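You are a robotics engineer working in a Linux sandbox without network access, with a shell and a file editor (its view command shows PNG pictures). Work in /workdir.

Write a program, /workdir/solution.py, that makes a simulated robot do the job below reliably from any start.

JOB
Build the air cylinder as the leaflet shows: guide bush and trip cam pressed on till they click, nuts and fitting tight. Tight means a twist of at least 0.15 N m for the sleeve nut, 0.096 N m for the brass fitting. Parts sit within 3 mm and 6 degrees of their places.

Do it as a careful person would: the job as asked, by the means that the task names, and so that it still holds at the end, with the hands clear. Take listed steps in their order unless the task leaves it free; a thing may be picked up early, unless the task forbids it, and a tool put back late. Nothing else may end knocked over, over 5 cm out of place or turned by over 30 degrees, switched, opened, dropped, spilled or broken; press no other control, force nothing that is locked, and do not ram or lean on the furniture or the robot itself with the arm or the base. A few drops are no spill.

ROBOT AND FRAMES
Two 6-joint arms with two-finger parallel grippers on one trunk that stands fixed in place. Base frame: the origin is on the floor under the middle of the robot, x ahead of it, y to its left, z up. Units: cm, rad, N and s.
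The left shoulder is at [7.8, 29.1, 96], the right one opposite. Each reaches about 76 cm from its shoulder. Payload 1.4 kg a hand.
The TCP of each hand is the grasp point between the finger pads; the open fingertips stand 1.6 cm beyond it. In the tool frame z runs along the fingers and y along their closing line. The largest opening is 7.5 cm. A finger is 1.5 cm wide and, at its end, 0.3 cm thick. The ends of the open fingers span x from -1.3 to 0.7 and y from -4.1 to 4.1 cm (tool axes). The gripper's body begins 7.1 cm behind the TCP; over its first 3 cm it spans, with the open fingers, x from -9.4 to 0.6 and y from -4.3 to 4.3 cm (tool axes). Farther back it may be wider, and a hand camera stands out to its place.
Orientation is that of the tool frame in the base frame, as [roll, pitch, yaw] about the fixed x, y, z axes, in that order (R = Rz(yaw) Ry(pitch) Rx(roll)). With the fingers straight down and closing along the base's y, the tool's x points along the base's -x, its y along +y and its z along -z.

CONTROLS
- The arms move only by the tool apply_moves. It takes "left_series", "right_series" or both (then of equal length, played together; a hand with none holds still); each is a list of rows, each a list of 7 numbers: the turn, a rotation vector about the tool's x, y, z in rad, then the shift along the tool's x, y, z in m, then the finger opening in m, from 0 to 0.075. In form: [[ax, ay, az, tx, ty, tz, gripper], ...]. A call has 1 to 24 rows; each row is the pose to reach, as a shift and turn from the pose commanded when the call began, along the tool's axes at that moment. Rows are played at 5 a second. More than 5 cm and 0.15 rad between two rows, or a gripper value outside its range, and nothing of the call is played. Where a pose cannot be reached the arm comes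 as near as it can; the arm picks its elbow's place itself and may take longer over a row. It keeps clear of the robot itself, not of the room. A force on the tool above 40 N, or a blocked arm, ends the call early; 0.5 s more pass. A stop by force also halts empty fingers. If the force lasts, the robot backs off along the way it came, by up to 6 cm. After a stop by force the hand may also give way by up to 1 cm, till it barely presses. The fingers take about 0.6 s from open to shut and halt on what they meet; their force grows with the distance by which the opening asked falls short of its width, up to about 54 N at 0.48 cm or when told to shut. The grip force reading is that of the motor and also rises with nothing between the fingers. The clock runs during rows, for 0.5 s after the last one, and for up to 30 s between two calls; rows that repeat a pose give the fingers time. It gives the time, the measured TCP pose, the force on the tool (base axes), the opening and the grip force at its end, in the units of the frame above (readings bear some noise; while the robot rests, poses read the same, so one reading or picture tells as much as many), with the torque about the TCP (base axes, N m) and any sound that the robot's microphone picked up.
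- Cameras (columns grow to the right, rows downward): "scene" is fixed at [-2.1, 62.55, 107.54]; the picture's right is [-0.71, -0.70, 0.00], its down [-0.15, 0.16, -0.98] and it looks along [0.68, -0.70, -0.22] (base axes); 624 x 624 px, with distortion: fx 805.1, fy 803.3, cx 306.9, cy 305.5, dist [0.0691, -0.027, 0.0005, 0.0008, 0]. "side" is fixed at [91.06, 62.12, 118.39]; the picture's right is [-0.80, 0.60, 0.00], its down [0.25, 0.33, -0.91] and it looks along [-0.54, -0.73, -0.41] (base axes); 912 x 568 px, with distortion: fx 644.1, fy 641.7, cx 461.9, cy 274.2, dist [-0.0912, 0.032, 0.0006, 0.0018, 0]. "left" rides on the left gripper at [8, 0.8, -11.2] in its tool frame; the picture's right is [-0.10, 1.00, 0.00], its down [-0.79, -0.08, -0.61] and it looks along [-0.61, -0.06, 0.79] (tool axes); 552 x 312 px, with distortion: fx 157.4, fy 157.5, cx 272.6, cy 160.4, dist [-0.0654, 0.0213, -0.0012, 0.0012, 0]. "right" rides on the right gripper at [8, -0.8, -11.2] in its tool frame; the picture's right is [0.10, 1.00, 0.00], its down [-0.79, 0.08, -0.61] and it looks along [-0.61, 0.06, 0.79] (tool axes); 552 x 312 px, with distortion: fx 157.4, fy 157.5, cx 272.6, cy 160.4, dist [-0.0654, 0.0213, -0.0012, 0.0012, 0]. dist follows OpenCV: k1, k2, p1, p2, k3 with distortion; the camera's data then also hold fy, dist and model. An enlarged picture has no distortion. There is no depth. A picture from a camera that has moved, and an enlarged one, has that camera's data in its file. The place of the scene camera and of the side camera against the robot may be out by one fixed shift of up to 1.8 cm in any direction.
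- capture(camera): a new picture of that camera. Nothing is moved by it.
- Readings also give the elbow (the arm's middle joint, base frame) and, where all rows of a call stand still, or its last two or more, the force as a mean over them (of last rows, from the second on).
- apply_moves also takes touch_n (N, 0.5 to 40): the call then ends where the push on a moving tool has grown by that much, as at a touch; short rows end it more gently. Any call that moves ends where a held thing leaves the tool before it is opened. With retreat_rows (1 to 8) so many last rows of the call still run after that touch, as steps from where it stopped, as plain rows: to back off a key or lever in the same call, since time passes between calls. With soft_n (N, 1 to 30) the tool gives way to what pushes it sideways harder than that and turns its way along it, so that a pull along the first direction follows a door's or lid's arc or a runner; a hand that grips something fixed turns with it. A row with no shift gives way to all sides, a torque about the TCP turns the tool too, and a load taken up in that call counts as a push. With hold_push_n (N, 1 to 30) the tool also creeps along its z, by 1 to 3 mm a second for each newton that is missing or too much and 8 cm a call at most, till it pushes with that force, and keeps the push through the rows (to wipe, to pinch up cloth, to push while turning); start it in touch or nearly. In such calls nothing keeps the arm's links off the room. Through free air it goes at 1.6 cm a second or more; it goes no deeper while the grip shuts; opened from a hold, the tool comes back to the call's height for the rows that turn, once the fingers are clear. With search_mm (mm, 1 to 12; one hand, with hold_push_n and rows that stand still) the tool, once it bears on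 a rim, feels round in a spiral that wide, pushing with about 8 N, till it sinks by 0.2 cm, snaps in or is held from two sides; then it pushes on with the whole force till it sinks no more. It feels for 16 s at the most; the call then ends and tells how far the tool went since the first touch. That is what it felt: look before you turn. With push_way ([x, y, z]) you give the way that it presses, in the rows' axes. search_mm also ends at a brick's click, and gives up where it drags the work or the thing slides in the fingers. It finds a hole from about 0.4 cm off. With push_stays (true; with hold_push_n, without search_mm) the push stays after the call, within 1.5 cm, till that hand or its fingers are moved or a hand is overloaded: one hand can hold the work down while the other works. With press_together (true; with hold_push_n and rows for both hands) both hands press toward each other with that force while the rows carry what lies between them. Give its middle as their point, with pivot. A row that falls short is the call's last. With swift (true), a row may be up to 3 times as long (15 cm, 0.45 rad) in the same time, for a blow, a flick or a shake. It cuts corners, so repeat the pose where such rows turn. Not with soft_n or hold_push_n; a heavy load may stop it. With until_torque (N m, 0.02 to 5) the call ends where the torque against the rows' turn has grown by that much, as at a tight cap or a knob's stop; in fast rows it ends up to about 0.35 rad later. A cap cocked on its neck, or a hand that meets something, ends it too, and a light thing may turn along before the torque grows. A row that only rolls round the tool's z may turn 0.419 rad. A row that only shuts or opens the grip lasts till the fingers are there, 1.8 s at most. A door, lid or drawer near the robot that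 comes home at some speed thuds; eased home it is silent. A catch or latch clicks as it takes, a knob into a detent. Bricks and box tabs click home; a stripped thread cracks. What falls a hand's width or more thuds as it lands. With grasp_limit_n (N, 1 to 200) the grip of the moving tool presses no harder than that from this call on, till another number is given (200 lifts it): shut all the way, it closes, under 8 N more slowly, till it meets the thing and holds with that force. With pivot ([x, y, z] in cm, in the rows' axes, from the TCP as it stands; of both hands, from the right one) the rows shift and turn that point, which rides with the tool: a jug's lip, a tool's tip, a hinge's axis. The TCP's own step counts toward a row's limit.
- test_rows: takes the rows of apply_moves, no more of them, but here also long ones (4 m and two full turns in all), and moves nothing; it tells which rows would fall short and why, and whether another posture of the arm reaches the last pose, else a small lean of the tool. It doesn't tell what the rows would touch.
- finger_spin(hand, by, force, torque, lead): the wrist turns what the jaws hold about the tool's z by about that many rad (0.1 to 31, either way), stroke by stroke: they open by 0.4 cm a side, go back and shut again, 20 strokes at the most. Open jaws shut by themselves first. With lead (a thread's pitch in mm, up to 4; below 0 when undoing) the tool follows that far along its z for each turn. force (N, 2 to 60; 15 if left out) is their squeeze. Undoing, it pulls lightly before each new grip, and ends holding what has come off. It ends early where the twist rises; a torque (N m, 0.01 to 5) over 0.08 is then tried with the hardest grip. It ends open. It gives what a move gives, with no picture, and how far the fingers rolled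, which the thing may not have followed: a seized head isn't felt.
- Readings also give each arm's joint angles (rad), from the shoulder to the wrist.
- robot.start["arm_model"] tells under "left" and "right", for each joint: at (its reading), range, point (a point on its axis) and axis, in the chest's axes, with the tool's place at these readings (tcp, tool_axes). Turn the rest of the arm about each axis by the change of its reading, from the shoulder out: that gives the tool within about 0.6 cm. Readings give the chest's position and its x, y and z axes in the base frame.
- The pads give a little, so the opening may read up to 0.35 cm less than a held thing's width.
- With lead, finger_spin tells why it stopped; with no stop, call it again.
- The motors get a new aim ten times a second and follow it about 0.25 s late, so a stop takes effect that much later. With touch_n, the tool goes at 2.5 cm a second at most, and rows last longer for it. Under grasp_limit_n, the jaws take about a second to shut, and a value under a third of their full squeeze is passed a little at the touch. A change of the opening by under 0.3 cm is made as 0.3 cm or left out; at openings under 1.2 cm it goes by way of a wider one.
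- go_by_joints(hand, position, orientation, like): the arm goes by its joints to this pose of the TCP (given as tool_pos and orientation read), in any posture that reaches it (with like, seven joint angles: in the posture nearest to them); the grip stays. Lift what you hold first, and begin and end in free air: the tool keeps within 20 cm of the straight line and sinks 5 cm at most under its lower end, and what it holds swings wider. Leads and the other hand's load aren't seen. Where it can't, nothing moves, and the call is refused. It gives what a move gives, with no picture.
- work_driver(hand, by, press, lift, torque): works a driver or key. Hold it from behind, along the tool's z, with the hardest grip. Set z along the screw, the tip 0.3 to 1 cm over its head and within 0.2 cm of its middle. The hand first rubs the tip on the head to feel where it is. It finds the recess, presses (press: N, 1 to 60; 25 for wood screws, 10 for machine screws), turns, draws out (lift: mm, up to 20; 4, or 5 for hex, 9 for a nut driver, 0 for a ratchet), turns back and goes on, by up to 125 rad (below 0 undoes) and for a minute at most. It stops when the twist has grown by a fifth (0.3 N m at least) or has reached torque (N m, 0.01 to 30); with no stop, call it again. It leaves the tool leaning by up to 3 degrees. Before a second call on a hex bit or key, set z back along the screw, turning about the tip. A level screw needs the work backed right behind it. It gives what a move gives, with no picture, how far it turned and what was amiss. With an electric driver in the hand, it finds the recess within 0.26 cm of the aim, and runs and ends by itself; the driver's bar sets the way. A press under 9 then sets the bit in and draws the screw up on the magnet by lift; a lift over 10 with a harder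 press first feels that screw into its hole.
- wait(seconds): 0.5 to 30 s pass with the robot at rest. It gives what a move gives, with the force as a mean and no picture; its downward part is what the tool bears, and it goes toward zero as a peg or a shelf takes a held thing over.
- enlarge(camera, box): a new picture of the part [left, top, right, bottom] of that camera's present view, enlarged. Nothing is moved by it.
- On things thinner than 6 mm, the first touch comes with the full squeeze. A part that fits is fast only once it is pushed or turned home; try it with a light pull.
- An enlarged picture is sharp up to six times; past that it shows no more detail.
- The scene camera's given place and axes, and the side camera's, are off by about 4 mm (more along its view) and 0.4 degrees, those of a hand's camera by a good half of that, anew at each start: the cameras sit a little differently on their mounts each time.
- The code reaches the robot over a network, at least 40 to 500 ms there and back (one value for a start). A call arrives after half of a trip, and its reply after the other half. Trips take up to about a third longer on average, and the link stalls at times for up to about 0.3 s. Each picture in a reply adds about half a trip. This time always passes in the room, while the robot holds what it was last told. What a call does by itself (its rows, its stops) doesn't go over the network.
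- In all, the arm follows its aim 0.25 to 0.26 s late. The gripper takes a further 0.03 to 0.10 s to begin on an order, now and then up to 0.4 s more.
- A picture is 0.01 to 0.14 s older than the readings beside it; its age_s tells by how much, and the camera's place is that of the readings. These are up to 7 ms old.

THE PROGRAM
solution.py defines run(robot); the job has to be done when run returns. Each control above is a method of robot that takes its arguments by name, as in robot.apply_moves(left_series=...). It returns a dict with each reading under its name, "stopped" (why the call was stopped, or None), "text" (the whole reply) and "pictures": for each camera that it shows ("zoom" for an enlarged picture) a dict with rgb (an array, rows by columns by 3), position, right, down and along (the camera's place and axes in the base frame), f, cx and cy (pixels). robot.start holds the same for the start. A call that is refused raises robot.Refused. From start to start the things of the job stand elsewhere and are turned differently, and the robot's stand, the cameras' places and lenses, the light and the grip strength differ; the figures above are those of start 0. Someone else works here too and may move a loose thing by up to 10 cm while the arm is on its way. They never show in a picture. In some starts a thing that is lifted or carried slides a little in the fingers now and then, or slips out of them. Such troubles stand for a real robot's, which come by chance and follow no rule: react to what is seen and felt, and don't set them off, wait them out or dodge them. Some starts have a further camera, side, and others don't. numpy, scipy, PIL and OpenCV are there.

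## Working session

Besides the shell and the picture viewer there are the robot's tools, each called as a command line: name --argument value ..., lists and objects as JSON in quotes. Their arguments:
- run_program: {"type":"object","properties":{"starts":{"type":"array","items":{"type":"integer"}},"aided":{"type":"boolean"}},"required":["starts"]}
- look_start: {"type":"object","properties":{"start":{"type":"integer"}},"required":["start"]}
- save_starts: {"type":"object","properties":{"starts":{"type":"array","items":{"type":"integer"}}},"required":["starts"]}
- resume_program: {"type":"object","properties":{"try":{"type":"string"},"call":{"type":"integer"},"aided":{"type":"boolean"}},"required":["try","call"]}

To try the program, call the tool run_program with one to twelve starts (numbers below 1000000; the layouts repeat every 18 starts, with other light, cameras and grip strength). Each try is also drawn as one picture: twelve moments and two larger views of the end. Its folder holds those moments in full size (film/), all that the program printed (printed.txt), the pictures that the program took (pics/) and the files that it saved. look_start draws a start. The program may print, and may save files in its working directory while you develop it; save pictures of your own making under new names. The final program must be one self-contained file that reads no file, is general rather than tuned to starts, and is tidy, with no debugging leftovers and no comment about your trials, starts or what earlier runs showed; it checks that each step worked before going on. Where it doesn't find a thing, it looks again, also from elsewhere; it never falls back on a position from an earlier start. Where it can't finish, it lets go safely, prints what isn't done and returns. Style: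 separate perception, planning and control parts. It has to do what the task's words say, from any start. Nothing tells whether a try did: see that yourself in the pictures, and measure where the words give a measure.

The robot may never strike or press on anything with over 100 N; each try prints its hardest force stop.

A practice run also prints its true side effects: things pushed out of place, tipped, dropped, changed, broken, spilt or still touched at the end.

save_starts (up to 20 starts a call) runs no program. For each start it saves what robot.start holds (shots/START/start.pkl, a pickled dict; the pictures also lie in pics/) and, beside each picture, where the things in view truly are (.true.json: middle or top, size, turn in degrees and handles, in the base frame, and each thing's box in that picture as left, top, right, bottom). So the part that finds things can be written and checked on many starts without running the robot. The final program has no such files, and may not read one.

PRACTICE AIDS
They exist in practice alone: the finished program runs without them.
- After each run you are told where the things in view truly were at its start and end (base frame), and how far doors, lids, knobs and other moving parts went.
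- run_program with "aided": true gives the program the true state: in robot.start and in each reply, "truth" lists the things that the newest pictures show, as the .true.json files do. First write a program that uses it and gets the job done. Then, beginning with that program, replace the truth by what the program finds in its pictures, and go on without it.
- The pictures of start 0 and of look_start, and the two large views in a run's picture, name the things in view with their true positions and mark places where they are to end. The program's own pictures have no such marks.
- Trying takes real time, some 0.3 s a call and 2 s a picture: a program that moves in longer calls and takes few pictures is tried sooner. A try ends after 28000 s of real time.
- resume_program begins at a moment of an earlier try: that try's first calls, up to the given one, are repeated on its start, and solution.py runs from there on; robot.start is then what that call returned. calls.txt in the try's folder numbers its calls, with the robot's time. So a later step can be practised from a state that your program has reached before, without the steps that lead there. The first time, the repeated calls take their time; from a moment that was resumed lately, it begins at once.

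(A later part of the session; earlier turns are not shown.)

```bash
cd /workdir; cat src/00_head.py src/10_geometry.py src/20_kit.py
```

```text
"""Builds the tie-rod air cylinder of the leaflet.

Lengths are in cm and angles in rad. Unless a name says otherwise, poses are 4 x 4 matrices in
the kit frame: its origin is on the mat under the cylinder's axis, z points up, and the air
port lies toward -y.
"""
import itertools

import cv2
import numpy as np
from scipy.ndimage import gaussian_filter1d
from scipy.spatial import ConvexHull
from scipy.spatial.transform import Rotation


# =============================================================================================
# Geometry
# =============================================================================================

X_AXIS, Y_AXIS, Z_AXIS = np.eye(3)


def norm(v):
    return float(np.sqrt(np.dot(v, v)))


def unit(v):
    v = np.asarray(v, float)
    return v / (np.linalg.norm(v, axis=-1, keepdims=True) + 1e-12)


def cross_matrix(v):
    return np.array([[0, -v[2], v[1]], [v[2], 0, -v[0]], [-v[1], v[0], 0]])


def cross(a, b):
    return cross_matrix(a) @ b


def rotation(vector):
    """Rotation matrix of a rotation vector."""
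    return cv2.Rodrigues(np.asarray(vector, float))[0]


def rotation_vector(matrix):
    return Rotation.from_matrix(matrix).as_rotvec()


def angle_between(a, b):
    return float(np.arctan2(norm(cross(a, b)), np.dot(a, b)))


def swing(a, b):
    """The least rotation that takes direction a to direction b."""
    axis = cross(a, b)
    if norm(axis) < 1e-9:
        axis = cross(a, X_AXIS if abs(a[0]) < 0.9 else Y_AXIS)
    return rotation(unit(axis) * angle_between(a, b))


def heading(azimuth):
    return np.array([np.cos(azimuth), np.sin(azimuth), 0.0])


def frame(position=(0, 0, 0), axes=None):
    pose = np.eye(4)
    pose[:3, 3] = position
    if axes is not None:
        pose[:3, :3] = axes
    return pose


def inverse(pose):
    return frame(-pose[:3, :3].T @ pose[:3, 3], pose[:3, :3].T)


def transform(pose, points):
    return np.asarray(points, float) @ pose[:3, :3].T + pose[:3, 3]


def shifted(pose, shift):
    return frame(pose[:3, 3] + shift, pose[:3, :3])


def turned(pose, matrix, about):
    return frame(about + matrix @ (pose[:3, 3] - about), matrix @ pose[:3, :3])


def moved(pose, motion):
    """A pose after a shift (motion[:3]) and a turn about its own origin (motion[3:])."""
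    return frame(pose[:3, 3] + motion[:3], rotation(motion[3:]) @ pose[:3, :3])


def difference(pose, origin):
    """The motion that takes origin to pose."""
    return np.r_[pose[:3, 3] - origin[:3, 3], rotation_vector(pose[:3, :3] @ origin[:3, :3].T)]


def line_of_poses(start, goal, step, turn_step):
    """Poses from start (left out) to goal, at most step and turn_step apart."""
    motion = difference(goal, start)
    count = max(1, int(np.ceil(max(norm(motion[:3]) / step, norm(motion[3:]) / turn_step))))
    return [moved(start, motion * i / count) for i in range(1, count + 1)]


def circle_points(radius, count):
    angles = (np.arange(count) + 0.5) * 2 * np.pi / count
    return radius * np.stack([np.cos(angles), np.sin(angles), np.zeros(count)], 1)


class Hull:
    """A convex solid."""

    def __init__(self, corners):
        hull = ConvexHull(corners)
        self.corners = hull.points[hull.vertices]
        self.triangles = hull.points[hull.simplices]
        planes = hull.equations[np.unique(hull.equations.round(4) + 0.0, axis=0, return_index=True)[1]]
        self.normals, self.offsets = planes[:, :3], planes[:, 3]
        self.centre = (self.corners.min(0) + self.corners.max(0)) / 2
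        self.radius = float(np.linalg.norm(self.corners - self.centre, axis=1).max())

    def distance(self, points):
        """Signed distance of points: exact over the faces, a little short round the edges."""
        return (points @ self.normals.T + self.offsets).max(-1)

    def hides(self, points, eye, slack):
        """Which points the solid, shrunk by slack, hides from the eye."""
        at_points = points @ self.normals.T + self.offsets + slack
        at_eye = self.normals @ eye + self.offsets + slack
        share = at_points / np.where(np.abs(at_points - at_eye) < 1e-9, 1e-9, at_points - at_eye)
        enter = np.where(at_points > 0, share, 0).max(1)
        leave = np.where(at_eye > 0, share, 1).min(1)
        return (enter < leave) & ~((at_points > 0) & (at_eye > 0)).any(1)


class Shape:
    """A rigid body made of convex solids, with the edges that a camera sees on it."""

    def __init__(self):
        self.hulls, self.rims, self.walls, self.lines = [], [], [], []

    def add_hull(self, corners):
        self.hulls.append(Hull(np.array(corners, float)))
        return self

    def add_box(self, xs, ys, zs, edges=True, bevel=0.0):
        """A box; bevel cuts its top edges."""
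        def square(z, inset):
            (x0, x1), (y0, y1) = (xs[0] + inset, xs[1] - inset), (ys[0] + inset, ys[1] - inset)
            return [(x0, y0, z), (x1, y0, z), (x1, y1, z), (x0, y1, z)]
        levels = [square(zs[0], 0), square(zs[1] - bevel, 0)] + ([square(zs[1], bevel)] if bevel else [])
        self.add_hull(sum(levels, []))
        if edges:
            self.lines += [(level[i], level[i - 1]) for level in levels for i in range(4)]
            self.lines += list(zip(levels[0], levels[1]))
        return self

    def add_round(self, profile, at=(0, 0), edges=True, sides=16):
        """A convex solid of revolution about z, from (radius, height) pairs going upward."""
        self.add_hull(np.vstack([circle_points(r, sides) + [*at, z] for r, z in profile]))
        if edges:
            self.add_rims(profile, at)
            self.walls += [(*at, *low, *high) for low, high in zip(profile, profile[1:])
                           if high[1] - low[1] > 0.25]
        return self

    def add_rims(self, rims, at=(0, 0)):
        self.rims += [(*at, r, z) for r, z in rims]
        return self

    def edge_points(self, eye, spacing):
        """Points and tangents along the edges and along the outline seen from the eye."""
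        points, tangents = [np.zeros((0, 3))], [np.zeros((0, 3))]
        for x, y, r, z in self.rims:
            ring = circle_points(1.0, max(12, int(2 * np.pi * r / spacing)))
            points.append(ring * r + [x, y, z])
            tangents.append(ring[:, [1, 0, 2]] * [-1, 1, 0])
        lines = list(self.lines)
        for x, y, r0, z0, r1, z1 in self.walls:
            way = eye - [x, y, z0]
            cosine = (r0 + (r1 - r0) / (z1 - z0) * way[2]) / (np.hypot(way[0], way[1]) + 1e-9)
            if abs(cosine) < 1:
                for side in (-1, 1):
                    out = heading(np.arctan2(way[1], way[0]) + side * np.arccos(cosine))
                    lines.append((out * r0 + [x, y, z0], out * r1 + [x, y, z1]))
        for a, b in lines:
            a, way = np.asarray(a, float), np.subtract(b, a, dtype=float)
            count = max(2, int(norm(way) / spacing))
            points.append(a + way * ((np.arange(count) + 0.5) / count)[:, None])
            tangents.append(np.tile(unit(way), (count, 1)))
        return np.vstack(points), np.vstack(tangents)

    def hides(self, points, eye, slack=0.012):
        hidden = np.zeros(len(points), bool)
        rays = unit(points - eye)
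        for hull in self.hulls:
            way = hull.centre - eye
            near = np.flatnonzero(way @ way - (rays @ way) ** 2 < (hull.radius + abs(slack)) ** 2)
            if len(near):
                hidden[near] |= hull.hides(points[near], eye, slack)
        return hidden

# =============================================================================================
# The kit: dimensions of the mat, the fixture and the parts
# =============================================================================================

MAT_X, MAT_Y, TABLE_Z, TABLE_FRONT = (-20.0, 13.0), (-28.0, 28.0), -0.8, -23.8
WASHER_PEGS = [(-12.5, y) for y in (7.8, 2.6, -2.6, -7.8)]
BUSH_HOLDER, FITTING_HOLDER = (-13.5, 22.5), (1.5, -15.0)
PRINTED_CIRCLES = ([(7, 22.5, 2.145), (5, 15, 1.475), (-2.5, 22.5, 2.47), (*BUSH_HOLDER, 1.42),
                    (-14, 15, 1.872), (*FITTING_HOLDER, 1.365), (1.5, -22, 1.475)]
                   + [(x, y, 1.365) for x in (-6.5, -13.5) for y in (-15, -22)]
                   + [(x, y, 1.075) for x, y in WASHER_PEGS])
PRINTED_SQUARE, PRINT_Z, PRINT_WIDTH = (-5.0, 15.0, 3.172), 0.02, 0.11
TIE_RODS = [(x, y) for x in (2.2, -2.2) for y in (2.2, -2.2)]
TIE_ROD_TOP, BLOCK_TOP, RECESS_FLOOR = 14.7, 3.8, 3.3
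PORT, PORT_TOP = (0.0, -6.4), 3.14


def printed_pattern():
    pattern = Shape()
    pattern.rims = [(x, y, r, PRINT_Z) for x, y, r in PRINTED_CIRCLES]
    x, y, half = PRINTED_SQUARE
    corners = [(x + a * half, y + b * half, PRINT_Z) for a, b in ((-1, -1), (1, -1), (1, 1), (-1, 1))]
    pattern.lines = [(corners[i], corners[i - 1]) for i in range(4)]
    return pattern


def fixture_shape():
    """The base with its tie rods, and the pegs and holders that stand on the mat."""
    shape = Shape().add_box((-4.7, 4.7), (-9.1, 9.1), (0, 1.42), edges=False)
    shape.add_box((-2.9, 2.9), (-2.9, 2.9), (1.42, BLOCK_TOP), bevel=0.1).add_rims([(2.39, BLOCK_TOP)])
    shape.add_box((-1.4, 1.4), (-7.8, -2.9), (1.42, PORT_TOP)).add_rims([(0.56, PORT_TOP)], PORT)
    for at in TIE_RODS:
        shape.add_round([(0.29, BLOCK_TOP), (0.29, TIE_ROD_TOP - 0.14), (0.17, TIE_ROD_TOP)], at, sides=10)
    for x, y in itertools.product((-1, 1), repeat=2):
        shape.add_box(sorted((3.4 * x, 5.7 * x)), sorted((7.9 * y, 10.1 * y)), (0, 1.0), edges=False)
    for at in WASHER_PEGS:
        shape.add_round([(0.56, 0), (0.56, 0.9)], at, sides=10)
        shape.add_round([(0.29, 0.9), (0.29, 1.55)], at, edges=False, sides=6)
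    shape.add_round([(1.15, 0), (1.15, 1.0)], BUSH_HOLDER)
    shape.add_round([(1.05, 0), (1.05, 0.75)], FITTING_HOLDER)
    return shape


PATTERN, FIXTURE = printed_pattern(), fixture_shape()
MAT = Shape().add_box(MAT_X, MAT_Y, (TABLE_Z, 0))
```

```bash
cd /workdir; cat src/30_vision.py src/50_kinematics.py
```

```text
# =============================================================================================
# Perception: cameras, and the fit of a model's edges to pictures
# =============================================================================================

def camera_pose(picture):
    """The pose in the base frame that the robot gives for a picture's camera."""
    u, _, vt = np.linalg.svd(np.array([picture["right"], picture["down"], picture["along"]], float).T)
    return frame(picture["position"], u @ vt)


class View:
    """A picture and the pose of its camera."""

    def __init__(self, picture, pose):
        self.rgb = np.ascontiguousarray(picture["rgb"][..., :3])
        self.pose = pose
        self.focal = np.array([picture["f"], picture.get("fy", picture["f"])], float)
        self.centre = np.array([picture["cx"], picture["cy"]], float) - 0.5
        self.distortion = np.array(picture.get("dist", np.zeros(5)), float)
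        self.size = np.array(self.rgb.shape[1::-1])
        self.tone = 16 * np.sqrt(self.rgb.astype(np.float32) + 4)

    @property
    def eye(self):
        return self.pose[:3, 3]

    def project(self, points):
        """Pixels of points; what is behind the camera or far to its side lands outside the picture."""
        local = (np.asarray(points, float) - self.eye) @ self.pose[:3, :3]
        depth = np.maximum(local[..., 2], 1e-3)
        x, y = local[..., 0] / depth, local[..., 1] / depth
        if self.distortion.any():
            k1, k2, p1, p2, k3 = self.distortion
            r2 = np.minimum(x * x + y * y, 1.6 * np.sum((self.size / 2 / self.focal) ** 2))
            radial = 1 + r2 * (k1 + r2 * (k2 + r2 * k3))
            x, y = np.clip(x, -9, 9), np.clip(y, -9, 9)
            x, y = (x * radial + 2 * p1 * x * y + p2 * (r2 + 2 * x * x),
                    y * radial + 2 * p2 * x * y + p1 * (r2 + 2 * y * y))
        pixels = np.stack([x, y], -1) * self.focal + self.centre
        return np.where(local[..., 2:] > 0.5, np.clip(pixels, -9e3, 9e3), -9e3)

    def rays(self, pixels):
        """Directions in which pixels look."""
        flat = (np.asarray(pixels, float).reshape(-1, 1, 2) - self.centre) / self.focal
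        if self.distortion.any():
            flat = cv2.undistortPoints(flat, np.eye(3), self.distortion)
        return unit(np.c_[flat[:, 0], np.ones(len(flat))] @ self.pose[:3, :3].T)

    def shows(self, pixels, border=0):
        return ((pixels >= border) & (pixels <= self.size - 1 - border)).all(-1)

    def scale_at(self, point):
        """Pixels per cm at a point."""
        return self.focal[0] / max(3.0, (point - self.eye) @ self.pose[:3, 2])


def sample(image, pixels):
    """Bilinear samples of an image at a 2-D array of pixels."""
    pixels = np.asarray(pixels, np.float32)
    return cv2.remap(image, pixels[..., 0], pixels[..., 1], cv2.INTER_LINEAR, borderMode=cv2.BORDER_REPLICATE)


def hidden_by(bodies, points, eye, slack=0.012):
    """Which points any of the bodies, given as (shape, pose), hides from the eye."""
    hidden = np.zeros(len(points), bool)
    for shape, pose in bodies:
        back = inverse(pose)
        hidden |= shape.hides(transform(back, points), transform(back, eye), slack)
    return hidden


def visible_edges(view, shape, pose, occluders, spacing):
    """Points and tangents of those edges of a body that the view shows."""
    eye = transform(inverse(pose), view.eye)
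    local, tangents = shape.edge_points(eye, spacing)
    points = transform(pose, local)
    keep = np.flatnonzero(view.shows(view.project(points), 3))
    keep = keep[~shape.hides(local[keep], eye)]
    keep = keep[~hidden_by(occluders, points[keep], view.eye)]
    return points[keep], tangents[keep] @ pose[:3, :3].T


class Marks:
    """What a picture shows across the expected edges of a model.

    For each model point: the offsets (pixels along the edge's normal) and strengths of the
    clearest steps or white lines near it, and how its own offset changes as the point moves.
    """

    CANDIDATES, STEP = 4, 0.5

    def __init__(self, view, points, tangents, reach, line_width=None, weight=1.0):
        pixels = view.project(points)
        along = unit(view.project(points + 0.01 * tangents) - pixels)
        across = along[:, ::-1] * [-1, 1]
        slopes = [((view.project(points + 0.01 * axis) - pixels) * across).sum(1) / 0.01 for axis in np.eye(3)]
        self.points, self.slopes, self.reach, self.weight = points, np.stack(slopes, 1), reach, weight
        blur = 0.8 if line_width is None else float(np.clip(0.35 * line_width, 0.8, 3.0))
        offsets = np.arange(-reach - 3 * blur, reach + 3 * blur + 0.01, self.STEP)
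        grid = pixels[:, None] + across[:, None] * offsets[None, :, None]
        profiles = sum(sample(view.tone, grid + slide * along[:, None]) for slide in (-1.3, 0, 1.3)) / 3
        if line_width is None:
            slope = gaussian_filter1d(profiles, blur / self.STEP, axis=1, order=1) / self.STEP
            response = np.sqrt((slope ** 2).mean(2))
        else:
            bend = gaussian_filter1d(profiles[..., 0], blur / self.STEP, axis=1, order=2)
            response = -bend * (blur / self.STEP) ** 2
        left, middle, right = response[:, :-2], response[:, 1:-1], response[:, 2:]
        peaks = np.where((middle > left) & (middle >= right) & (np.abs(offsets[1:-1]) <= reach)
                         & view.shows(grid[:, 1:-1], 2), np.maximum(middle, 0), 0)
        places = offsets[1:-1] + self.STEP * 0.5 * (left - right) / np.minimum(left - 2 * middle + right, -1e-6)
        best = np.argsort(-peaks, axis=1)[:, :self.CANDIDATES]
        heights = np.take_along_axis(peaks, best, 1)
        self.offsets = np.clip(np.take_along_axis(places, best, 1), -2 * reach, 2 * reach)
        self.strengths = heights ** 2 / (heights ** 2 + 3.0 ** 2 + (0.3 * heights[:, :1]) ** 2)

    def jacobian(self, about):
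        """Change of the offsets as the points shift and turn about a place."""
        return np.c_[self.slopes, np.cross(self.points - about, self.slopes)]


class Fit:
    """A fitted pose, its covariance, and how many of the expected edge points were found."""

    def __init__(self, pose, covariance, expected, found):
        self.pose, self.covariance, self.expected, self.found = pose, covariance, expected, found
        self.share = found / max(expected, 1)

    def spread_at(self, point):
        """Standard deviation of a point that rides with the pose, in its worst direction."""
        lever = np.c_[np.eye(3), -cross_matrix(point - self.pose[:3, 3])]
        return float(np.sqrt(np.linalg.eigvalsh(lever @ self.covariance @ lever.T)[-1]))


def stiffness(shift, turn, axes=None):
    """Information matrix of a pose known to within these spreads along and about the given axes."""
    axes = np.kron(np.eye(2), np.eye(3) if axes is None else axes)
    return axes @ np.diag(1 / np.r_[np.ones(3) * shift, np.ones(3) * turn] ** 2) @ axes.T


def align(pose, find_marks, tolerances, prior_information, prior=None, sign=1):
    """Moves a pose until the model's edges lie on those of the pictures.

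    find_marks(pose, tolerance) gives the Marks for a pose. With sign -1 the pose is that of the
    camera and the model stands still.
    """
    prior = pose if prior is None else prior
    information, expected, found = prior_information, 0, 0.0
    for tolerance in tolerances:
        marks = find_marks(pose, tolerance)
        if not marks:
            break
        jacobian = sign * np.vstack([m.jacobian(pose[:3, 3]) for m in marks])
        offsets, strengths = np.vstack([m.offsets for m in marks]), np.vstack([m.strengths for m in marks])
        reach = np.concatenate([np.full(len(m.points), m.reach) for m in marks])
        trust = np.concatenate([np.full(len(m.points), m.weight) for m in marks])
        pull = prior_information @ difference(prior, pose)
        motion = np.zeros(6)
        for share in (0.6, 0.6, 0.45, 0.45, 0.33, 0.33, 0.25, 0.25):
            width = np.maximum(share * reach, 0.7)
            match = strengths * np.exp(-0.5 * ((offsets - (jacobian @ motion)[:, None]) / width[:, None]) ** 2)
            total = match.sum(1)
            target = (match * offsets).sum(1) / (total + 1e-9)
            weight = trust * total / (total + 0.25) / (1.0 + width ** 2)
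            information = prior_information + jacobian.T @ (jacobian * weight[:, None])
            motion = np.linalg.solve(information, pull + jacobian.T @ (weight * target))
        pose = moved(pose, motion)
        expected, found = float(trust.sum()), float(trust @ match.max(1))
    return Fit(pose, np.linalg.inv(information), expected, found)


def body_marks(view, shape, pose, occluders, tolerance, weight=1.0, line_width=None, pixel_spacing=4):
    """Marks of one body in one view, as a list; tolerance is how far off it may be, in cm."""
    scale = view.scale_at(pose[:3, 3])
    points, tangents = visible_edges(view, shape, pose, occluders, np.clip(pixel_spacing / scale, 0.06, 0.6))
    if len(points) < 4:
        return []
    scale = view.scale_at(np.median(points, 0))
    return [Marks(view, points, tangents, float(np.clip(tolerance * scale, 1.6, 24)),
                  line_width and line_width * scale, weight)]


def fit_camera(views, pose, prior_information, tolerances, landmarks=(), carried=(), occluders=()):
    """Finds the pose of the camera that took the views.

    landmarks are further bodies of known pose, occluders only hide things, and carried bodies
    (posed in the camera's frame) ride with the camera.
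    """
    def find_marks(candidate, tolerance):
        fixed = [(FIXTURE, np.eye(4)), *landmarks]
        others = [*occluders] + [(shape, candidate @ place) for shape, place in carried]
        marks = []
        for view in views:
            view.pose = candidate
            marks += body_marks(view, PATTERN, np.eye(4), fixed + others, tolerance, 1.0, PRINT_WIDTH)
            if tolerance > 0.25:
                marks += body_marks(view, MAT, np.eye(4), fixed + others, tolerance, 0.5)
            for body in fixed:
                marks += body_marks(view, *body, [b for b in fixed if b is not body] + others, tolerance, 0.5)
        return marks

    fit = align(pose, find_marks, tolerances, prior_information, sign=-1)
    for view in views:
        view.pose = fit.pose
    return fit


def mat_likeness(view):
    """A blurred picture of how green each pixel is, from 0 to 1."""
    red, green, blue = np.log(cv2.GaussianBlur(view.rgb.astype(np.float32), (0, 0), 1.0) + 8).transpose(2, 0, 1)
    greenness = np.minimum((green - red) / 0.25, (green - blue) / 0.06)
    return cv2.GaussianBlur(np.clip(greenness - 0.3, 0, 1).astype(np.float32), (0, 0), 1.5)


def aim_at_mat(view, span):
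    """Turns the view's camera by up to span about each axis so that the mat's outline is matched."""
    xs, ys = np.meshgrid(np.arange(MAT_X[0] - 3.2, MAT_X[1] + 4, 1.6), np.arange(MAT_Y[0] - 3.2, MAT_Y[1] + 4, 1.6))
    points = np.c_[xs.ravel(), ys.ravel(), np.zeros(xs.size)] + [0.5, 0.5, 0]
    on_mat = MAT.hulls[0].distance(points - [0, 0, 0.4]) < 0
    on_plate = (np.abs(points[:, 0]) < 4.7) & (np.abs(points[:, 1]) < 9.1)
    votes = np.where(on_mat & ~on_plate, 1.0, -1.5)
    points[on_plate, 2] = 1.4
    likeness, best = mat_likeness(view), view.pose
    for step, count in ((span / 5, 5), (span / 15, 2)):
        steps = np.arange(-count, count + 1) * step
        poses, scores = [best @ frame(axes=rotation(turn)) for turn in itertools.product(steps, repeat=3)], []
        for view.pose in poses:
            pixels = view.project(points)
            scores.append((sample(likeness, pixels[None])[0] * view.shows(pixels)) @ votes)
        best = poses[int(np.argmax(scores))]
    view.pose = best
    return best

# =============================================================================================
# Planning: the arm's kinematics
# =============================================================================================

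class Chain:
    """Kinematics of one arm in the base frame.

    Its six angles are azimuth, shoulder, elbow, wrist pitch, wrist yaw and roll; the last two are
    zero when the tool lies in the arm's plane with its x toward the robot.
    """

    def __init__(self, model, chest):
        foot, shoulder, _, elbow, wrist, on_yaw, on_roll = np.array(model["point"], float)
        at, axes = np.array(model["at"], float), np.array(model["axis"], float)
        radial = unit((shoulder - foot) * [1, 1, 0])
        self.base = chest + [foot[0], foot[1], shoulder[2]]
        self.offset = (shoulder - foot) @ radial
        self.upper, self.fore = norm(elbow - shoulder), norm(wrist - elbow)
        self.crank = at[1] + at[3] - np.arctan2((wrist - elbow) @ radial, (wrist - elbow)[2])
        hub = on_roll + axes[6] * ((on_yaw - on_roll) @ axes[6])
        self.neck = norm(hub - wrist)
        self.tcp = np.array(model["tool_axes"], float) @ (np.array(model["tcp"], float) - hub)
        limits = np.array(model["range"], float)[[0, 1, 3, 4, 5, 6]]
        limits[0] = sorted(limits[0] * np.sign(axes[0][2]))
        limits[4] -= limits[4].mean()
        self.low, self.high = limits.T

    def links(self, angles):
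        """Places of shoulder, elbow, wrist and hub (where yaw and roll axes meet), and the tool's pose."""
        radial = heading(angles[0])

        def direction(lean):
            return np.sin(lean) * radial + np.cos(lean) * Z_AXIS

        pitch = angles[1] + angles[2] + angles[3]
        shoulder = self.base + self.offset * radial
        elbow = shoulder + self.upper * direction(angles[1])
        wrist = elbow + self.fore * direction(angles[1] + angles[2] - self.crank)
        hub = wrist + self.neck * direction(pitch)
        axes = np.array([direction(pitch + np.pi / 2), cross(Z_AXIS, radial), direction(pitch)]).T
        axes = axes @ rotation(X_AXIS * angles[4]) @ rotation(Z_AXIS * angles[5])
        return np.array([shoulder, elbow, wrist, hub]), frame(hub + axes @ self.tcp, axes)

    def pose(self, angles):
        return self.links(angles)[1]

    def angles(self, pose):
        """The angles for a tool pose, whatever the limits; beyond reach the elbow's is far below them."""
        axes = pose[:3, :3]
        hub = pose[:3, 3] - axes @ self.tcp - self.base
        azimuth = np.arctan2(hub[1], hub[0])
        radial, lateral = heading(azimuth), heading(azimuth + np.pi / 2)
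        pitch = np.arctan2(axes[:, 2] @ radial, axes[2, 2]) % (2 * np.pi)
        yaw = -np.arcsin(np.clip(axes[:, 2] @ lateral, -1, 1))
        inward = np.cos(pitch) * radial - np.sin(pitch) * Z_AXIS
        roll = np.arctan2(-axes[:, 1] @ inward, axes[:, 0] @ inward)
        out = hub @ radial - self.offset - self.neck * np.sin(pitch)
        up = hub[2] - self.neck * np.cos(pitch)
        cosine = (out * out + up * up - self.upper ** 2 - self.fore ** 2) / (2 * self.upper * self.fore)
        bend = np.arccos(np.clip(cosine, -1, 1))
        shoulder = np.arctan2(out, up) - np.arctan2(self.fore * np.sin(bend), self.upper + self.fore * np.cos(bend))
        elbow = bend + self.crank
        return np.array([azimuth, shoulder, elbow if cosine < 1 else -cosine, pitch - shoulder - elbow, yaw, roll])

    def leeway(self, angles):
        """How far the angles are from the limits and from the stretched-out elbow."""
        return float(min((angles - self.low).min(), (self.high - angles).min(), angles[2] - self.crank - 0.2))


def tool_axes(azimuth, tilt):
    """Tool orientation with a level closing line, whose fingers lean by tilt from straight down toward azimuth."""
    return rotation(Z_AXIS * azimuth) @ rotation(Y_AXIS * (np.pi - tilt))
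```

```bash
cd /workdir; cat dev/lib.py dev/e4.py dev/explib.py
```

```text
import sys, glob, pickle, json, time, os
from PIL import Image
for _f in sorted(glob.glob('/workdir/src/*.py')): exec(compile(open(_f).read(),_f,'exec'))
np.set_printoptions(precision=3,suppress=True,linewidth=200)
def dots(view,X,im=None,scale=1,col=(255,0,255),r=10):
    if im is None: im=cv2.resize(view.rgb,None,fx=scale,fy=scale,interpolation=cv2.INTER_CUBIC)
    for u in (view.project(X)+0.5)*scale-0.5:
        if abs(u).max()<5e3: cv2.circle(im,(int(round(u[0]*16)),int(round(u[1]*16))),r,col,-1,cv2.LINE_AA,4)
    return im
def show(view,bodies,scale=1,im=None,col=(255,0,255),px=5,occ=()):
    for b in bodies:
        X,_=visible_edges(view,*b,[o for o in list(bodies)+list(occ) if o is not b],np.clip(px/scale/view.scale_at(b[1][:3,3]),0.04,0.8)); im=dots(view,X,im,scale,col)
    return im
def sheet(ims,cols,path='/tmp/a.png',width=None):
    h=max(i.shape[0] for i in ims); w=max(i.shape[1] for i in ims); rows=-(-len(ims)//cols); W=np.zeros((rows*h,cols*w,3),np.uint8)
    for k,i in enumerate(ims): W[k//cols*h:k//cols*h+i.shape[0],k%cols*w:k%cols*w+i.shape[1]]=i
    if width: W=cv2.resize(W,None,fx=width/W.shape[1],fy=width/W.shape[1],interpolation=cv2.INTER_AREA)
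    Image.fromarray(W).save(path)
def label(im,t): cv2.putText(im,str(t),(5,18),0,0.6,(255,255,0),2); return im
def shot(s):
    st=pickle.load(open(f'/workdir/shots/{s}/start.pkl','rb')); T={}
    for c in st['pictures']:
        for t in json.load(open(f'/workdir/shots/{s}/pics/000_{c}.true.json'))['things']: T[(t['name'],tuple(t['centre']))]=t
    tr=list(T.values()); o=np.mean([t['centre'] for t in tr if 'washer' in t['name']],0)+[12.5,0,-1.1]
    return st,tr,o
import pickle
def rpose(r,h): return frame(r[h+'_tool_pos'],Rotation.from_euler('xyz',r[h+'_orientation']).as_matrix())
class A:
    def __init__(s,robot,h):
        s.robot=robot; s.h=h; s.r=robot.start; s.cmd=rpose(s.r,h); s.g=0.075; s.ch=Chain(robot.start['arm_model'][h],np.array(robot.start['chest position']))
    def play(s,Ts,**k):
        rows=[]
        for T in Ts:
            D=inverse(s.cmd)@T; rows.append([float(x) for x in [*rotation_vector(D[:3,:3]),*D[:3,3]/100,s.g]])
        s.r=s.robot.apply_moves(**{s.h+'_series':rows},**k); s.cmd=Ts[-1]
        if s.r['stopped'] or 'out of reach' in s.r['text']: print(s.r['text']); s.cmd=rpose(s.r,s.h)
    def go(s,T):
        a,b=s.ch.angles(s.cmd),s.ch.angles(T)
        for n in range(1,100):
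            Ts=[s.ch.pose(a+(b-a)*i/n) for i in range(n+1)]; d=np.array([difference(x,y) for x,y in zip(Ts,Ts[1:])])
            if np.linalg.norm(d[:,:3],axis=1).max()<3.5 and np.linalg.norm(d[:,3:],axis=1).max()<0.13: break
        for i in range(1,len(Ts),24): s.play(Ts[i:i+24])
        return Ts
def run(robot):
    o=np.mean([t['centre'] for t in robot.start['truth'] if 'washer' in t['name']],0)+[12.5,0,-1.1]
    rng=np.random.default_rng(1); out=[]; arms={h:A(robot,h) for h in('left','right')}
    for h,a in arms.items():
        print(vars(a.ch), a.ch.angles(a.cmd), robot.start[h+'_joint angles'])
        a.park=frame([22,45 if h=='left' else -45,102],tool_axes(0.6 if h=='left' else -0.6,0.1)); a.go(a.park)
    for h,a in arms.items():
        n=0
        while n<22:
            p=o+[rng.uniform(-16,6),rng.uniform(-8,20)*(1 if h=='left' else -1),rng.uniform(19,23)]
            az=np.arctan2(*(p-a.ch.base)[1::-1])+rng.uniform(-1.3,1.3)*(n%2)
            T=frame(p,tool_axes(az,rng.uniform(0,0.8))); q=a.ch.angles(T)
            if a.ch.leeway(q)<0.05: continue
            q0=a.ch.angles(a.cmd)
            if min(a.ch.pose(q0+(q-q0)*t)[2,3] for t in np.linspace(0,1,9))<o[2]+18.5: continue
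            a.g=0.075 if n%4<2 else 0.0
            a.go(T); n+=1; r=a.r; p=robot.capture(camera=h)['pictures'][h]
            robot.wait(seconds=0.5); r2=robot.wait(seconds=0.5); p2=robot.capture(camera=h)['pictures'][h] if n<6 else None
            r2.pop('truth',None); r.pop('truth',None)
            out.append(dict(h=h,cmd=a.cmd,r=r,r2=r2,p=p,p2=p2))
        a.go(a.park)
    pickle.dump((o,robot.start['arm_model'],robot.start['chest position'],out),open('data.pkl','wb'))
import numpy as np, pickle, time
from scipy.spatial.transform import Rotation as Rot
from PIL import Image
np.set_printoptions(precision=3,suppress=True,linewidth=200)
def pose(r,h):
    T=np.eye(4); T[:3,:3]=Rot.from_euler('xyz',r[h+'_orientation']).as_matrix(); T[:3,3]=r[h+'_tool_pos']; return T
def mk(p,R):
    T=np.eye(4); T[:3,:3]=R; T[:3,3]=p; return T
DOWN=np.diag([-1.,1,-1])
def rz(a): return Rot.from_rotvec([0,0,a]).as_matrix()
def ry(a): return Rot.from_rotvec([0,a,0]).as_matrix()
def rx(a): return Rot.from_rotvec([a,0,0]).as_matrix()
class Arm:
    def __init__(s,robot,h):
        s.robot=robot; s.h=h; s.r=robot.start; s.cmd=pose(robot.start,h); s.g=0.075
    def row(s,T,g=None):
        D=np.linalg.inv(s.cmd)@T
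        return [float(x) for x in list(Rot.from_matrix(D[:3,:3]).as_rotvec())+list(D[:3,3]/100)+[s.g if g is None else g]]
    def play(s,Ts,**k):
        s.r=s.robot.apply_moves(**{s.h+'_series':[s.row(T) for T in Ts]},**k); s.cmd=Ts[-1].copy(); return s.r
    def path(s,T,step=3.,astep=0.12):
        rv=Rot.from_matrix(s.cmd[:3,:3].T@T[:3,:3]).as_rotvec(); d=T[:3,3]-s.cmd[:3,3]
        n=max(1,int(np.ceil(max(np.linalg.norm(d)/step,np.linalg.norm(rv)/astep))))
        return [mk(s.cmd[:3,3]+d*i/n,s.cmd[:3,:3]@Rot.from_rotvec(rv*i/n).as_matrix()) for i in range(1,n+1)]
    def go(s,T,step=3.,astep=0.12,**k):
        Ts=s.path(T,step,astep)
        for i in range(0,len(Ts),24): s.play(Ts[i:i+24],**k)
        return s.r
    def err(s,T=None):
        T=s.cmd if T is None else T
        P=pose(s.r,s.h); return np.r_[P[:3,3]-T[:3,3],np.degrees(Rot.from_matrix(P[:3,:3]@T[:3,:3].T).as_rotvec())]
    @property
    def q(s): return np.array(s.r[s.h+'_joint angles'])
```

View /workdir/start0/pics/000_side.png

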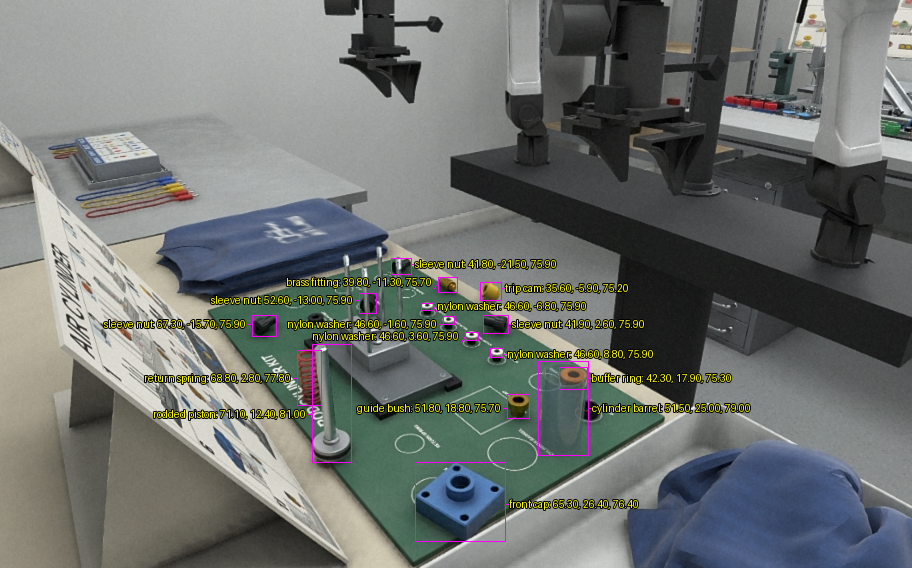

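```bash
cd /workdir; cat dev/calib.py dev/dimfit.py; python -c "
import pickle
d=pickle.load(open('dev/armdata.pkl','rb')); print(type(d), d.keys() if hasattr(d,'keys') else len(d))
x=d[list(d)[0]] if hasattr(d,'keys') else d[0]
print(type(x), len(x)); print(x[0] if isinstance(x,(list,tuple)) else x)
"; cat shots/0/pics/000_side.true.json | head -c 2500
```

```text
"""Offline tools: parametric edge models and bundle adjustment."""
import pickle, glob, numpy as np, cv2
from PIL import Image
from scipy.spatial.transform import Rotation as Rot
from scipy.ndimage import gaussian_filter1d
from scipy.optimize import least_squares
np.set_printoptions(precision=3,suppress=True,linewidth=200)
OFF=0.5
def campose(p,o=np.zeros(3)):
    R=np.array([p['right'],p['down'],p['along']]).T; U,_,V=np.linalg.svd(R)
    T=np.eye(4); T[:3,:3]=U@V; T[:3,3]=np.array(p['position'])-o; return T
def proj(p,T,X,off=None):
    off=OFF if off is None else off
    Y=(X-T[:3,3])@T[:3,:3]; x=Y[...,0]/Y[...,2]; y=Y[...,1]/Y[...,2]
    if 'dist' in p:
        k1,k2,p1,p2,k3=p['dist']; r2=x*x+y*y; s=1+k1*r2+k2*r2*r2
        x,y=x*s+2*p1*x*y+p2*(r2+2*x*x), y*s+p1*(r2+2*y*y)+2*p2*x*y
    return np.stack([p['f']*x+p['cx']-off,p.get('fy',p['f'])*y+p['cy']-off],-1)
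def nudge(T,d):
    T=T.copy(); T[:3,:3]=Rot.from_rotvec(d[3:]).as_matrix()@T[:3,:3]; T[:3,3]+=d[:3]; return T
def circle(c,r,n=48):
    a=np.arange(n)*2*np.pi/n+0.01
    return np.array(c,float)+r*np.stack([np.cos(a),np.sin(a),0*a],1), np.stack([-np.sin(a),np.cos(a),0*a],1)
def seg(a,b,n=20,m=0.06):
    a=np.array(a,float); b=np.array(b,float); t=np.linspace(m,1-m,n)[:,None]
    return a+(b-a)*t, np.tile((b-a)/np.linalg.norm(b-a),(n,1))
def measure(p,T,X,D,ridge,S,sig=1.0,thr=4):
    u=proj(p,T,X); t=proj(p,T,X+D*0.01)-u; t/=np.linalg.norm(t,axis=1,keepdims=True)+1e-12; n=np.stack([-t[:,1],t[:,0]],1)
    s=np.arange(-S-4*sig,S+4*sig+.01,0.25); H,W=p['rgb'].shape[:2]
    P=0
    for k in (-1,0,1):
        g=(u[:,None]+n[:,None]*s[None,:,None]+k*t[:,None]).astype(np.float32)
        P=P+cv2.remap(p['rgb'].astype(np.float32),g[...,0],g[...,1],cv2.INTER_LINEAR)/3
    if ridge: r=-gaussian_filter1d(P[...,0],sig*4,axis=1,order=2)*16*sig*sig
    else: r=np.linalg.norm(gaussian_filter1d(P,sig*4,axis=1,order=1),axis=2)*4
    pk=np.zeros_like(r,bool); pk[:,1:-1]=(r[:,1:-1]>r[:,:-2])&(r[:,1:-1]>=r[:,2:]); pk&=np.abs(s)<=S
    sc=np.where(pk,r*np.exp(-0.5*(s/(S*0.6))**2),0); i=np.clip(sc.argmax(1),1,len(s)-2); j=np.arange(len(i))
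    a,b,c=r[j,i-1],r[j,i],r[j,i+1]; o=s[i]+0.25*0.5*(a-c)/np.minimum(a-2*b+c,-1e-9)
    ok=(sc[j,i]>0)&(b>thr)&(u[:,0]>S+3)&(u[:,0]<W-S-4)&(u[:,1]>S+3)&(u[:,1]<H-S-4)&(((X-T[:3,3])@T[:3,2])>1)
    return u+n*o[:,None],n,ok
MAT=dict(piston=(7,22.5,2.145),spring=(5,15,1.475),barrel=(-2.5,22.5,2.47),bush=(-13.5,22.5,1.42),ring=(-14,15,1.872),
 w0=(-12.5,7.8,1.075),w1=(-12.5,2.6,1.075),w2=(-12.5,-2.6,1.075),w3=(-12.5,-7.8,1.075),fit=(1.5,-15,1.365),cam=(1.5,-22,1.475),
 n0=(-6.5,-15,1.365),n1=(-6.5,-22,1.365),n2=(-13.5,-15,1.365),n3=(-13.5,-22,1.365),cap=(-5,15,3.172))
def matmodel(v):
    out=[]
    for k,(x,y,r) in zip(MAT,np.reshape(v,(-1,3))):
        if k=='cap':
            c=[(x-r,y-r,0),(x+r,y-r,0),(x+r,y+r,0),(x-r,y+r,0)]
            out+=[seg(c[i],c[(i+1)%4],12) for i in range(4)]
        else: out.append(circle((x,y,0),r,32))
    return np.concatenate([o[0] for o in out]),np.concatenate([o[1] for o in out])
def overlay(p,T,X,scale=1,col=(255,0,255),im=None):
    if im is None: im=cv2.resize(p['rgb'],None,fx=scale,fy=scale,interpolation=cv2.INTER_CUBIC)
    for u in (proj(p,T,X)+0.5)*scale-0.5:
        if abs(u).max()<1e4: cv2.circle(im,(int(round(u[0]*16)),int(round(u[1]*16))),10,col,-1,cv2.LINE_AA,4)
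    return im
def coarse(p,T,X):
    g=p['rgb'][...,0].astype(np.float32); r=np.clip(cv2.GaussianBlur(g,(0,0),1)-cv2.medianBlur(p['rgb'][...,0].copy(),9),0,20); r=cv2.GaussianBlur(r,(0,0),1.2)
    u=proj(p,T,X); best=(-1,)
    for du in range(-26,27):
        for dv in range(-26,27):
            q=(u+[du,dv]).astype(np.float32); s=cv2.remap(r,q[None,:,0],q[None,:,1],cv2.INTER_LINEAR).sum()
            if s>best[0]: best=(s,du,dv)
    d=np.linalg.norm(T[:3,3]); return nudge(T,np.r_[-(T[:3,0]*best[1]+T[:3,1]*best[2])*d/p['f'],0,0,0])
def fitcam(ps,T,X,D,Ss):
    for S in Ss:
        M=[(p,)+measure(p,T,X,D,True,S,max(0.9,p['f']/np.linalg.norm(T[:3,3])*0.04)) for p in ps]
        f=lambda d: np.concatenate([((proj(p,nudge(T,d),X[ok])-m[ok])*n[ok]).sum(1) for p,m,n,ok in M]+[d[:3]/5])
        r=least_squares(f,np.zeros(6),loss='cauchy',f_scale=S/6,x_scale=[1,1,1,.01,.01,.01]); T=nudge(T,r.x)
    return T,np.median(np.abs(r.fun)),len(r.fun)
import sys; sys.path.insert(0,'/workdir/dev')
from calib import *
for f in ('00_head','10_geometry'): exec(open(f'/workdir/src/{f}.py').read())
def dimfit(make,P,obs,spacing=0.15,Ss=(6,4,3,2),show=None,free=None,occ=None):
    """obs: list of dict(pose, dof (6-mask), views=[(p,T)])"""
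    keys=[k for k in P if free is None or k in free]; P=dict(P)
    for S in Ss:
        sh=make(**P); J=[];r=[]; nd=len(keys)+6*len(obs); shs=[make(**{**P,k:P[k]+1e-4}) for k in keys]
        for oi,o in enumerate(obs):
            for p,T in o['views']:
                eye=transform(inverse(o['pose']),T[:3,3]); X,D=sh.edge_points(eye,spacing); vis=~sh.hides(X,eye)
                Xw=transform(o['pose'],X); m,n,ok=measure(p,T,Xw,D@o['pose'][:3,:3].T,False,S,0.8,3); ok&=vis
                u=proj(p,T,Xw); Jv=np.zeros((len(X),nd))
                for i,s2 in enumerate(shs):
                    X2,_=s2.edge_points(eye,spacing)
                    if len(X2)==len(X): Jv[:,i]=((proj(p,T,transform(o['pose'],X2))-u)*n).sum(1)/1e-4
                for i in range(6):
                    if o['dof'][i]: Jv[:,len(keys)+6*oi+i]=((proj(p,T,transform(moved(o['pose'],np.eye(6)[i]*1e-4),X))-u)*n).sum(1)/1e-4
                J.append(Jv[ok]); r.append(((m-u)*n).sum(1)[ok])
        J=np.vstack(J); r=np.concatenate(r); d=np.zeros(nd)
        for it in range(10):
            w=1/(1+((r-J@d)/(S/5))**2); H=J.T@(J*w[:,None])+np.eye(nd)*300; d=np.linalg.solve(H,J.T@(w*r))
        for i,k in enumerate(keys): P[k]+=d[i]
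        for oi,o in enumerate(obs): o['pose']=moved(o['pose'],d[len(keys)+6*oi:][:6])
    print('res %.2f'%np.median(abs(r-J@d)),{k:round(float(v),3) for k,v in P.items()})
    return P
def draw(sh,pose,p,T,scale=1,spacing=0.15):
    eye=transform(inverse(pose),T[:3,3]); X,D=sh.edge_points(eye,spacing); X=X[~sh.hides(X,eye)]
    return overlay(p,T,transform(pose,X),scale)
cams={c['name']:c for c in pickle.load(open('/workdir/dev/cams3.pkl','rb'))}
def views(key,names=None): return [(p,c['T']) for n,c in cams.items() if names is None or n in names for p,t in zip(c['ps'],c['tags']) if isinstance(t,str) and t in key]
<class 'dict'> dict_keys([9, 10, 11])
<class 'tuple'> 2
[49.1 -4.  74.8]
{"time_s": 0.0, "things": [{"name": "buffer ring", "centre": [42.3, 17.9, 75.3], "size": [3.2, 3.2, 1.0], "yaw": -109.0, "tilt": 0, "foot_top_z": [74.8, 75.8], "box": [559, 367, 587, 389]}, {"name": "cylinder barrel", "centre": [51.5, 25.0, 79.0], "size": [4.4, 4.4, 8.4], "yaw": -35.0, "tilt": 0, "foot_top_z": [74.8, 83.2], "box": [538, 361, 588, 455]}, {"name": "rodded piston", "centre": [71.1, 12.4, 81.0], "size": [3.7, 3.7, 12.4], "yaw": -96.0, "tilt": 0, "foot_top_z": [74.8, 87.2], "box": [312, 344, 351, 462]}, {"name": "return spring", "centre": [68.8, 2.8, 77.8], "size": [2.4, 2.4, 5.9], "yaw": -57.0, "tilt": 0, "foot_top_z": [74.8, 80.7], "box": [297, 350, 321, 405]}, {"name": "front cap", "centre": [65.3, 26.4, 76.4], "size": [5.8, 5.8, 3.2], "yaw": 15.0, "tilt": 0, "foot_top_z": [74.8, 78.0], "box": [415, 462, 505, 541]}, {"name": "nylon washer", "centre": [46.6, 8.8, 75.9], "size": [1.6, 1.6, 0.4], "yaw": -90.0, "tilt": 0, "foot_top_z": [75.7, 76.1], "box": [490, 348, 503, 357]}, {"name": "nylon washer", "centre": [46.6, 3.6, 75.9], "size": [1.6, 1.6, 0.4], "yaw": -90.0, "tilt":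 0, "foot_top_z": [75.7, 76.1], "box": [465, 332, 478, 340]}, {"name": "nylon washer", "centre": [46.6, -1.6, 75.9], "size": [1.6, 1.6, 0.4], "yaw": -90.0, "tilt": 0, "foot_top_z": [75.7, 76.1], "box": [443, 316, 454, 324]}, {"name": "nylon washer", "centre": [46.6, -6.8, 75.9], "size": [1.6, 1.6, 0.4], "yaw": -90.0, "tilt": 0, "foot_top_z": [75.7, 76.1], "box": [421, 303, 433, 310]}, {"name": "guide bush", "centre": [51.8, 18.8, 75.7], "size": [2.3, 2.3, 1.9], "yaw": 175.0, "tilt": 0, "foot_top_z": [74.8, 76.7], "box": [507, 394, 529, 418]}, {"name": "sleeve nut", "centre": [52.6, -13.0, 75.9], "size": [2.2, 2.2, 3.0], "yaw": -133.0, "tilt": 90, "foot_top_z": [74.8, 77.0], "box": [359, 293, 376, 313]}, {"name": "sleeve nut", "centre": [41.9, 2.6, 75.9], "size": [2.2, 2.2, 3.0], "yaw": -62.0, "tilt": 90, "foot_top_z": [74.8, 77.0], "box": [483, 315, 508, 333]}, {"name": "sleeve nut", "centre": [67.3, -15.7, 75.9], "size": [2.2, 2.2, 3.0], "yaw": -155.0, "tilt": 90, "foot_top_z": [74.8, 77.0], "box": [252, 315, 276, 336]}, {"name": "sleeve nut", "centre": [41.8, -21.5, 75.9], "size": [2.2, 2.2, 3.0], "yaw": -164.0, "tilt": 90, "foot_top_z": [74.8, 77.0], "box": [391, 258, 411, 274]}, {"name": "trip cam", "centre": [35.6, -5.9, 75.2], "size": [2.4, 2.4, 2.4], "yaw": 131.0, "tilt": 123, "foot_top_z": [73.4, 77.1], "box": [480, 282, 501, 300]}, {"name": "brass fitting", "centr
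```

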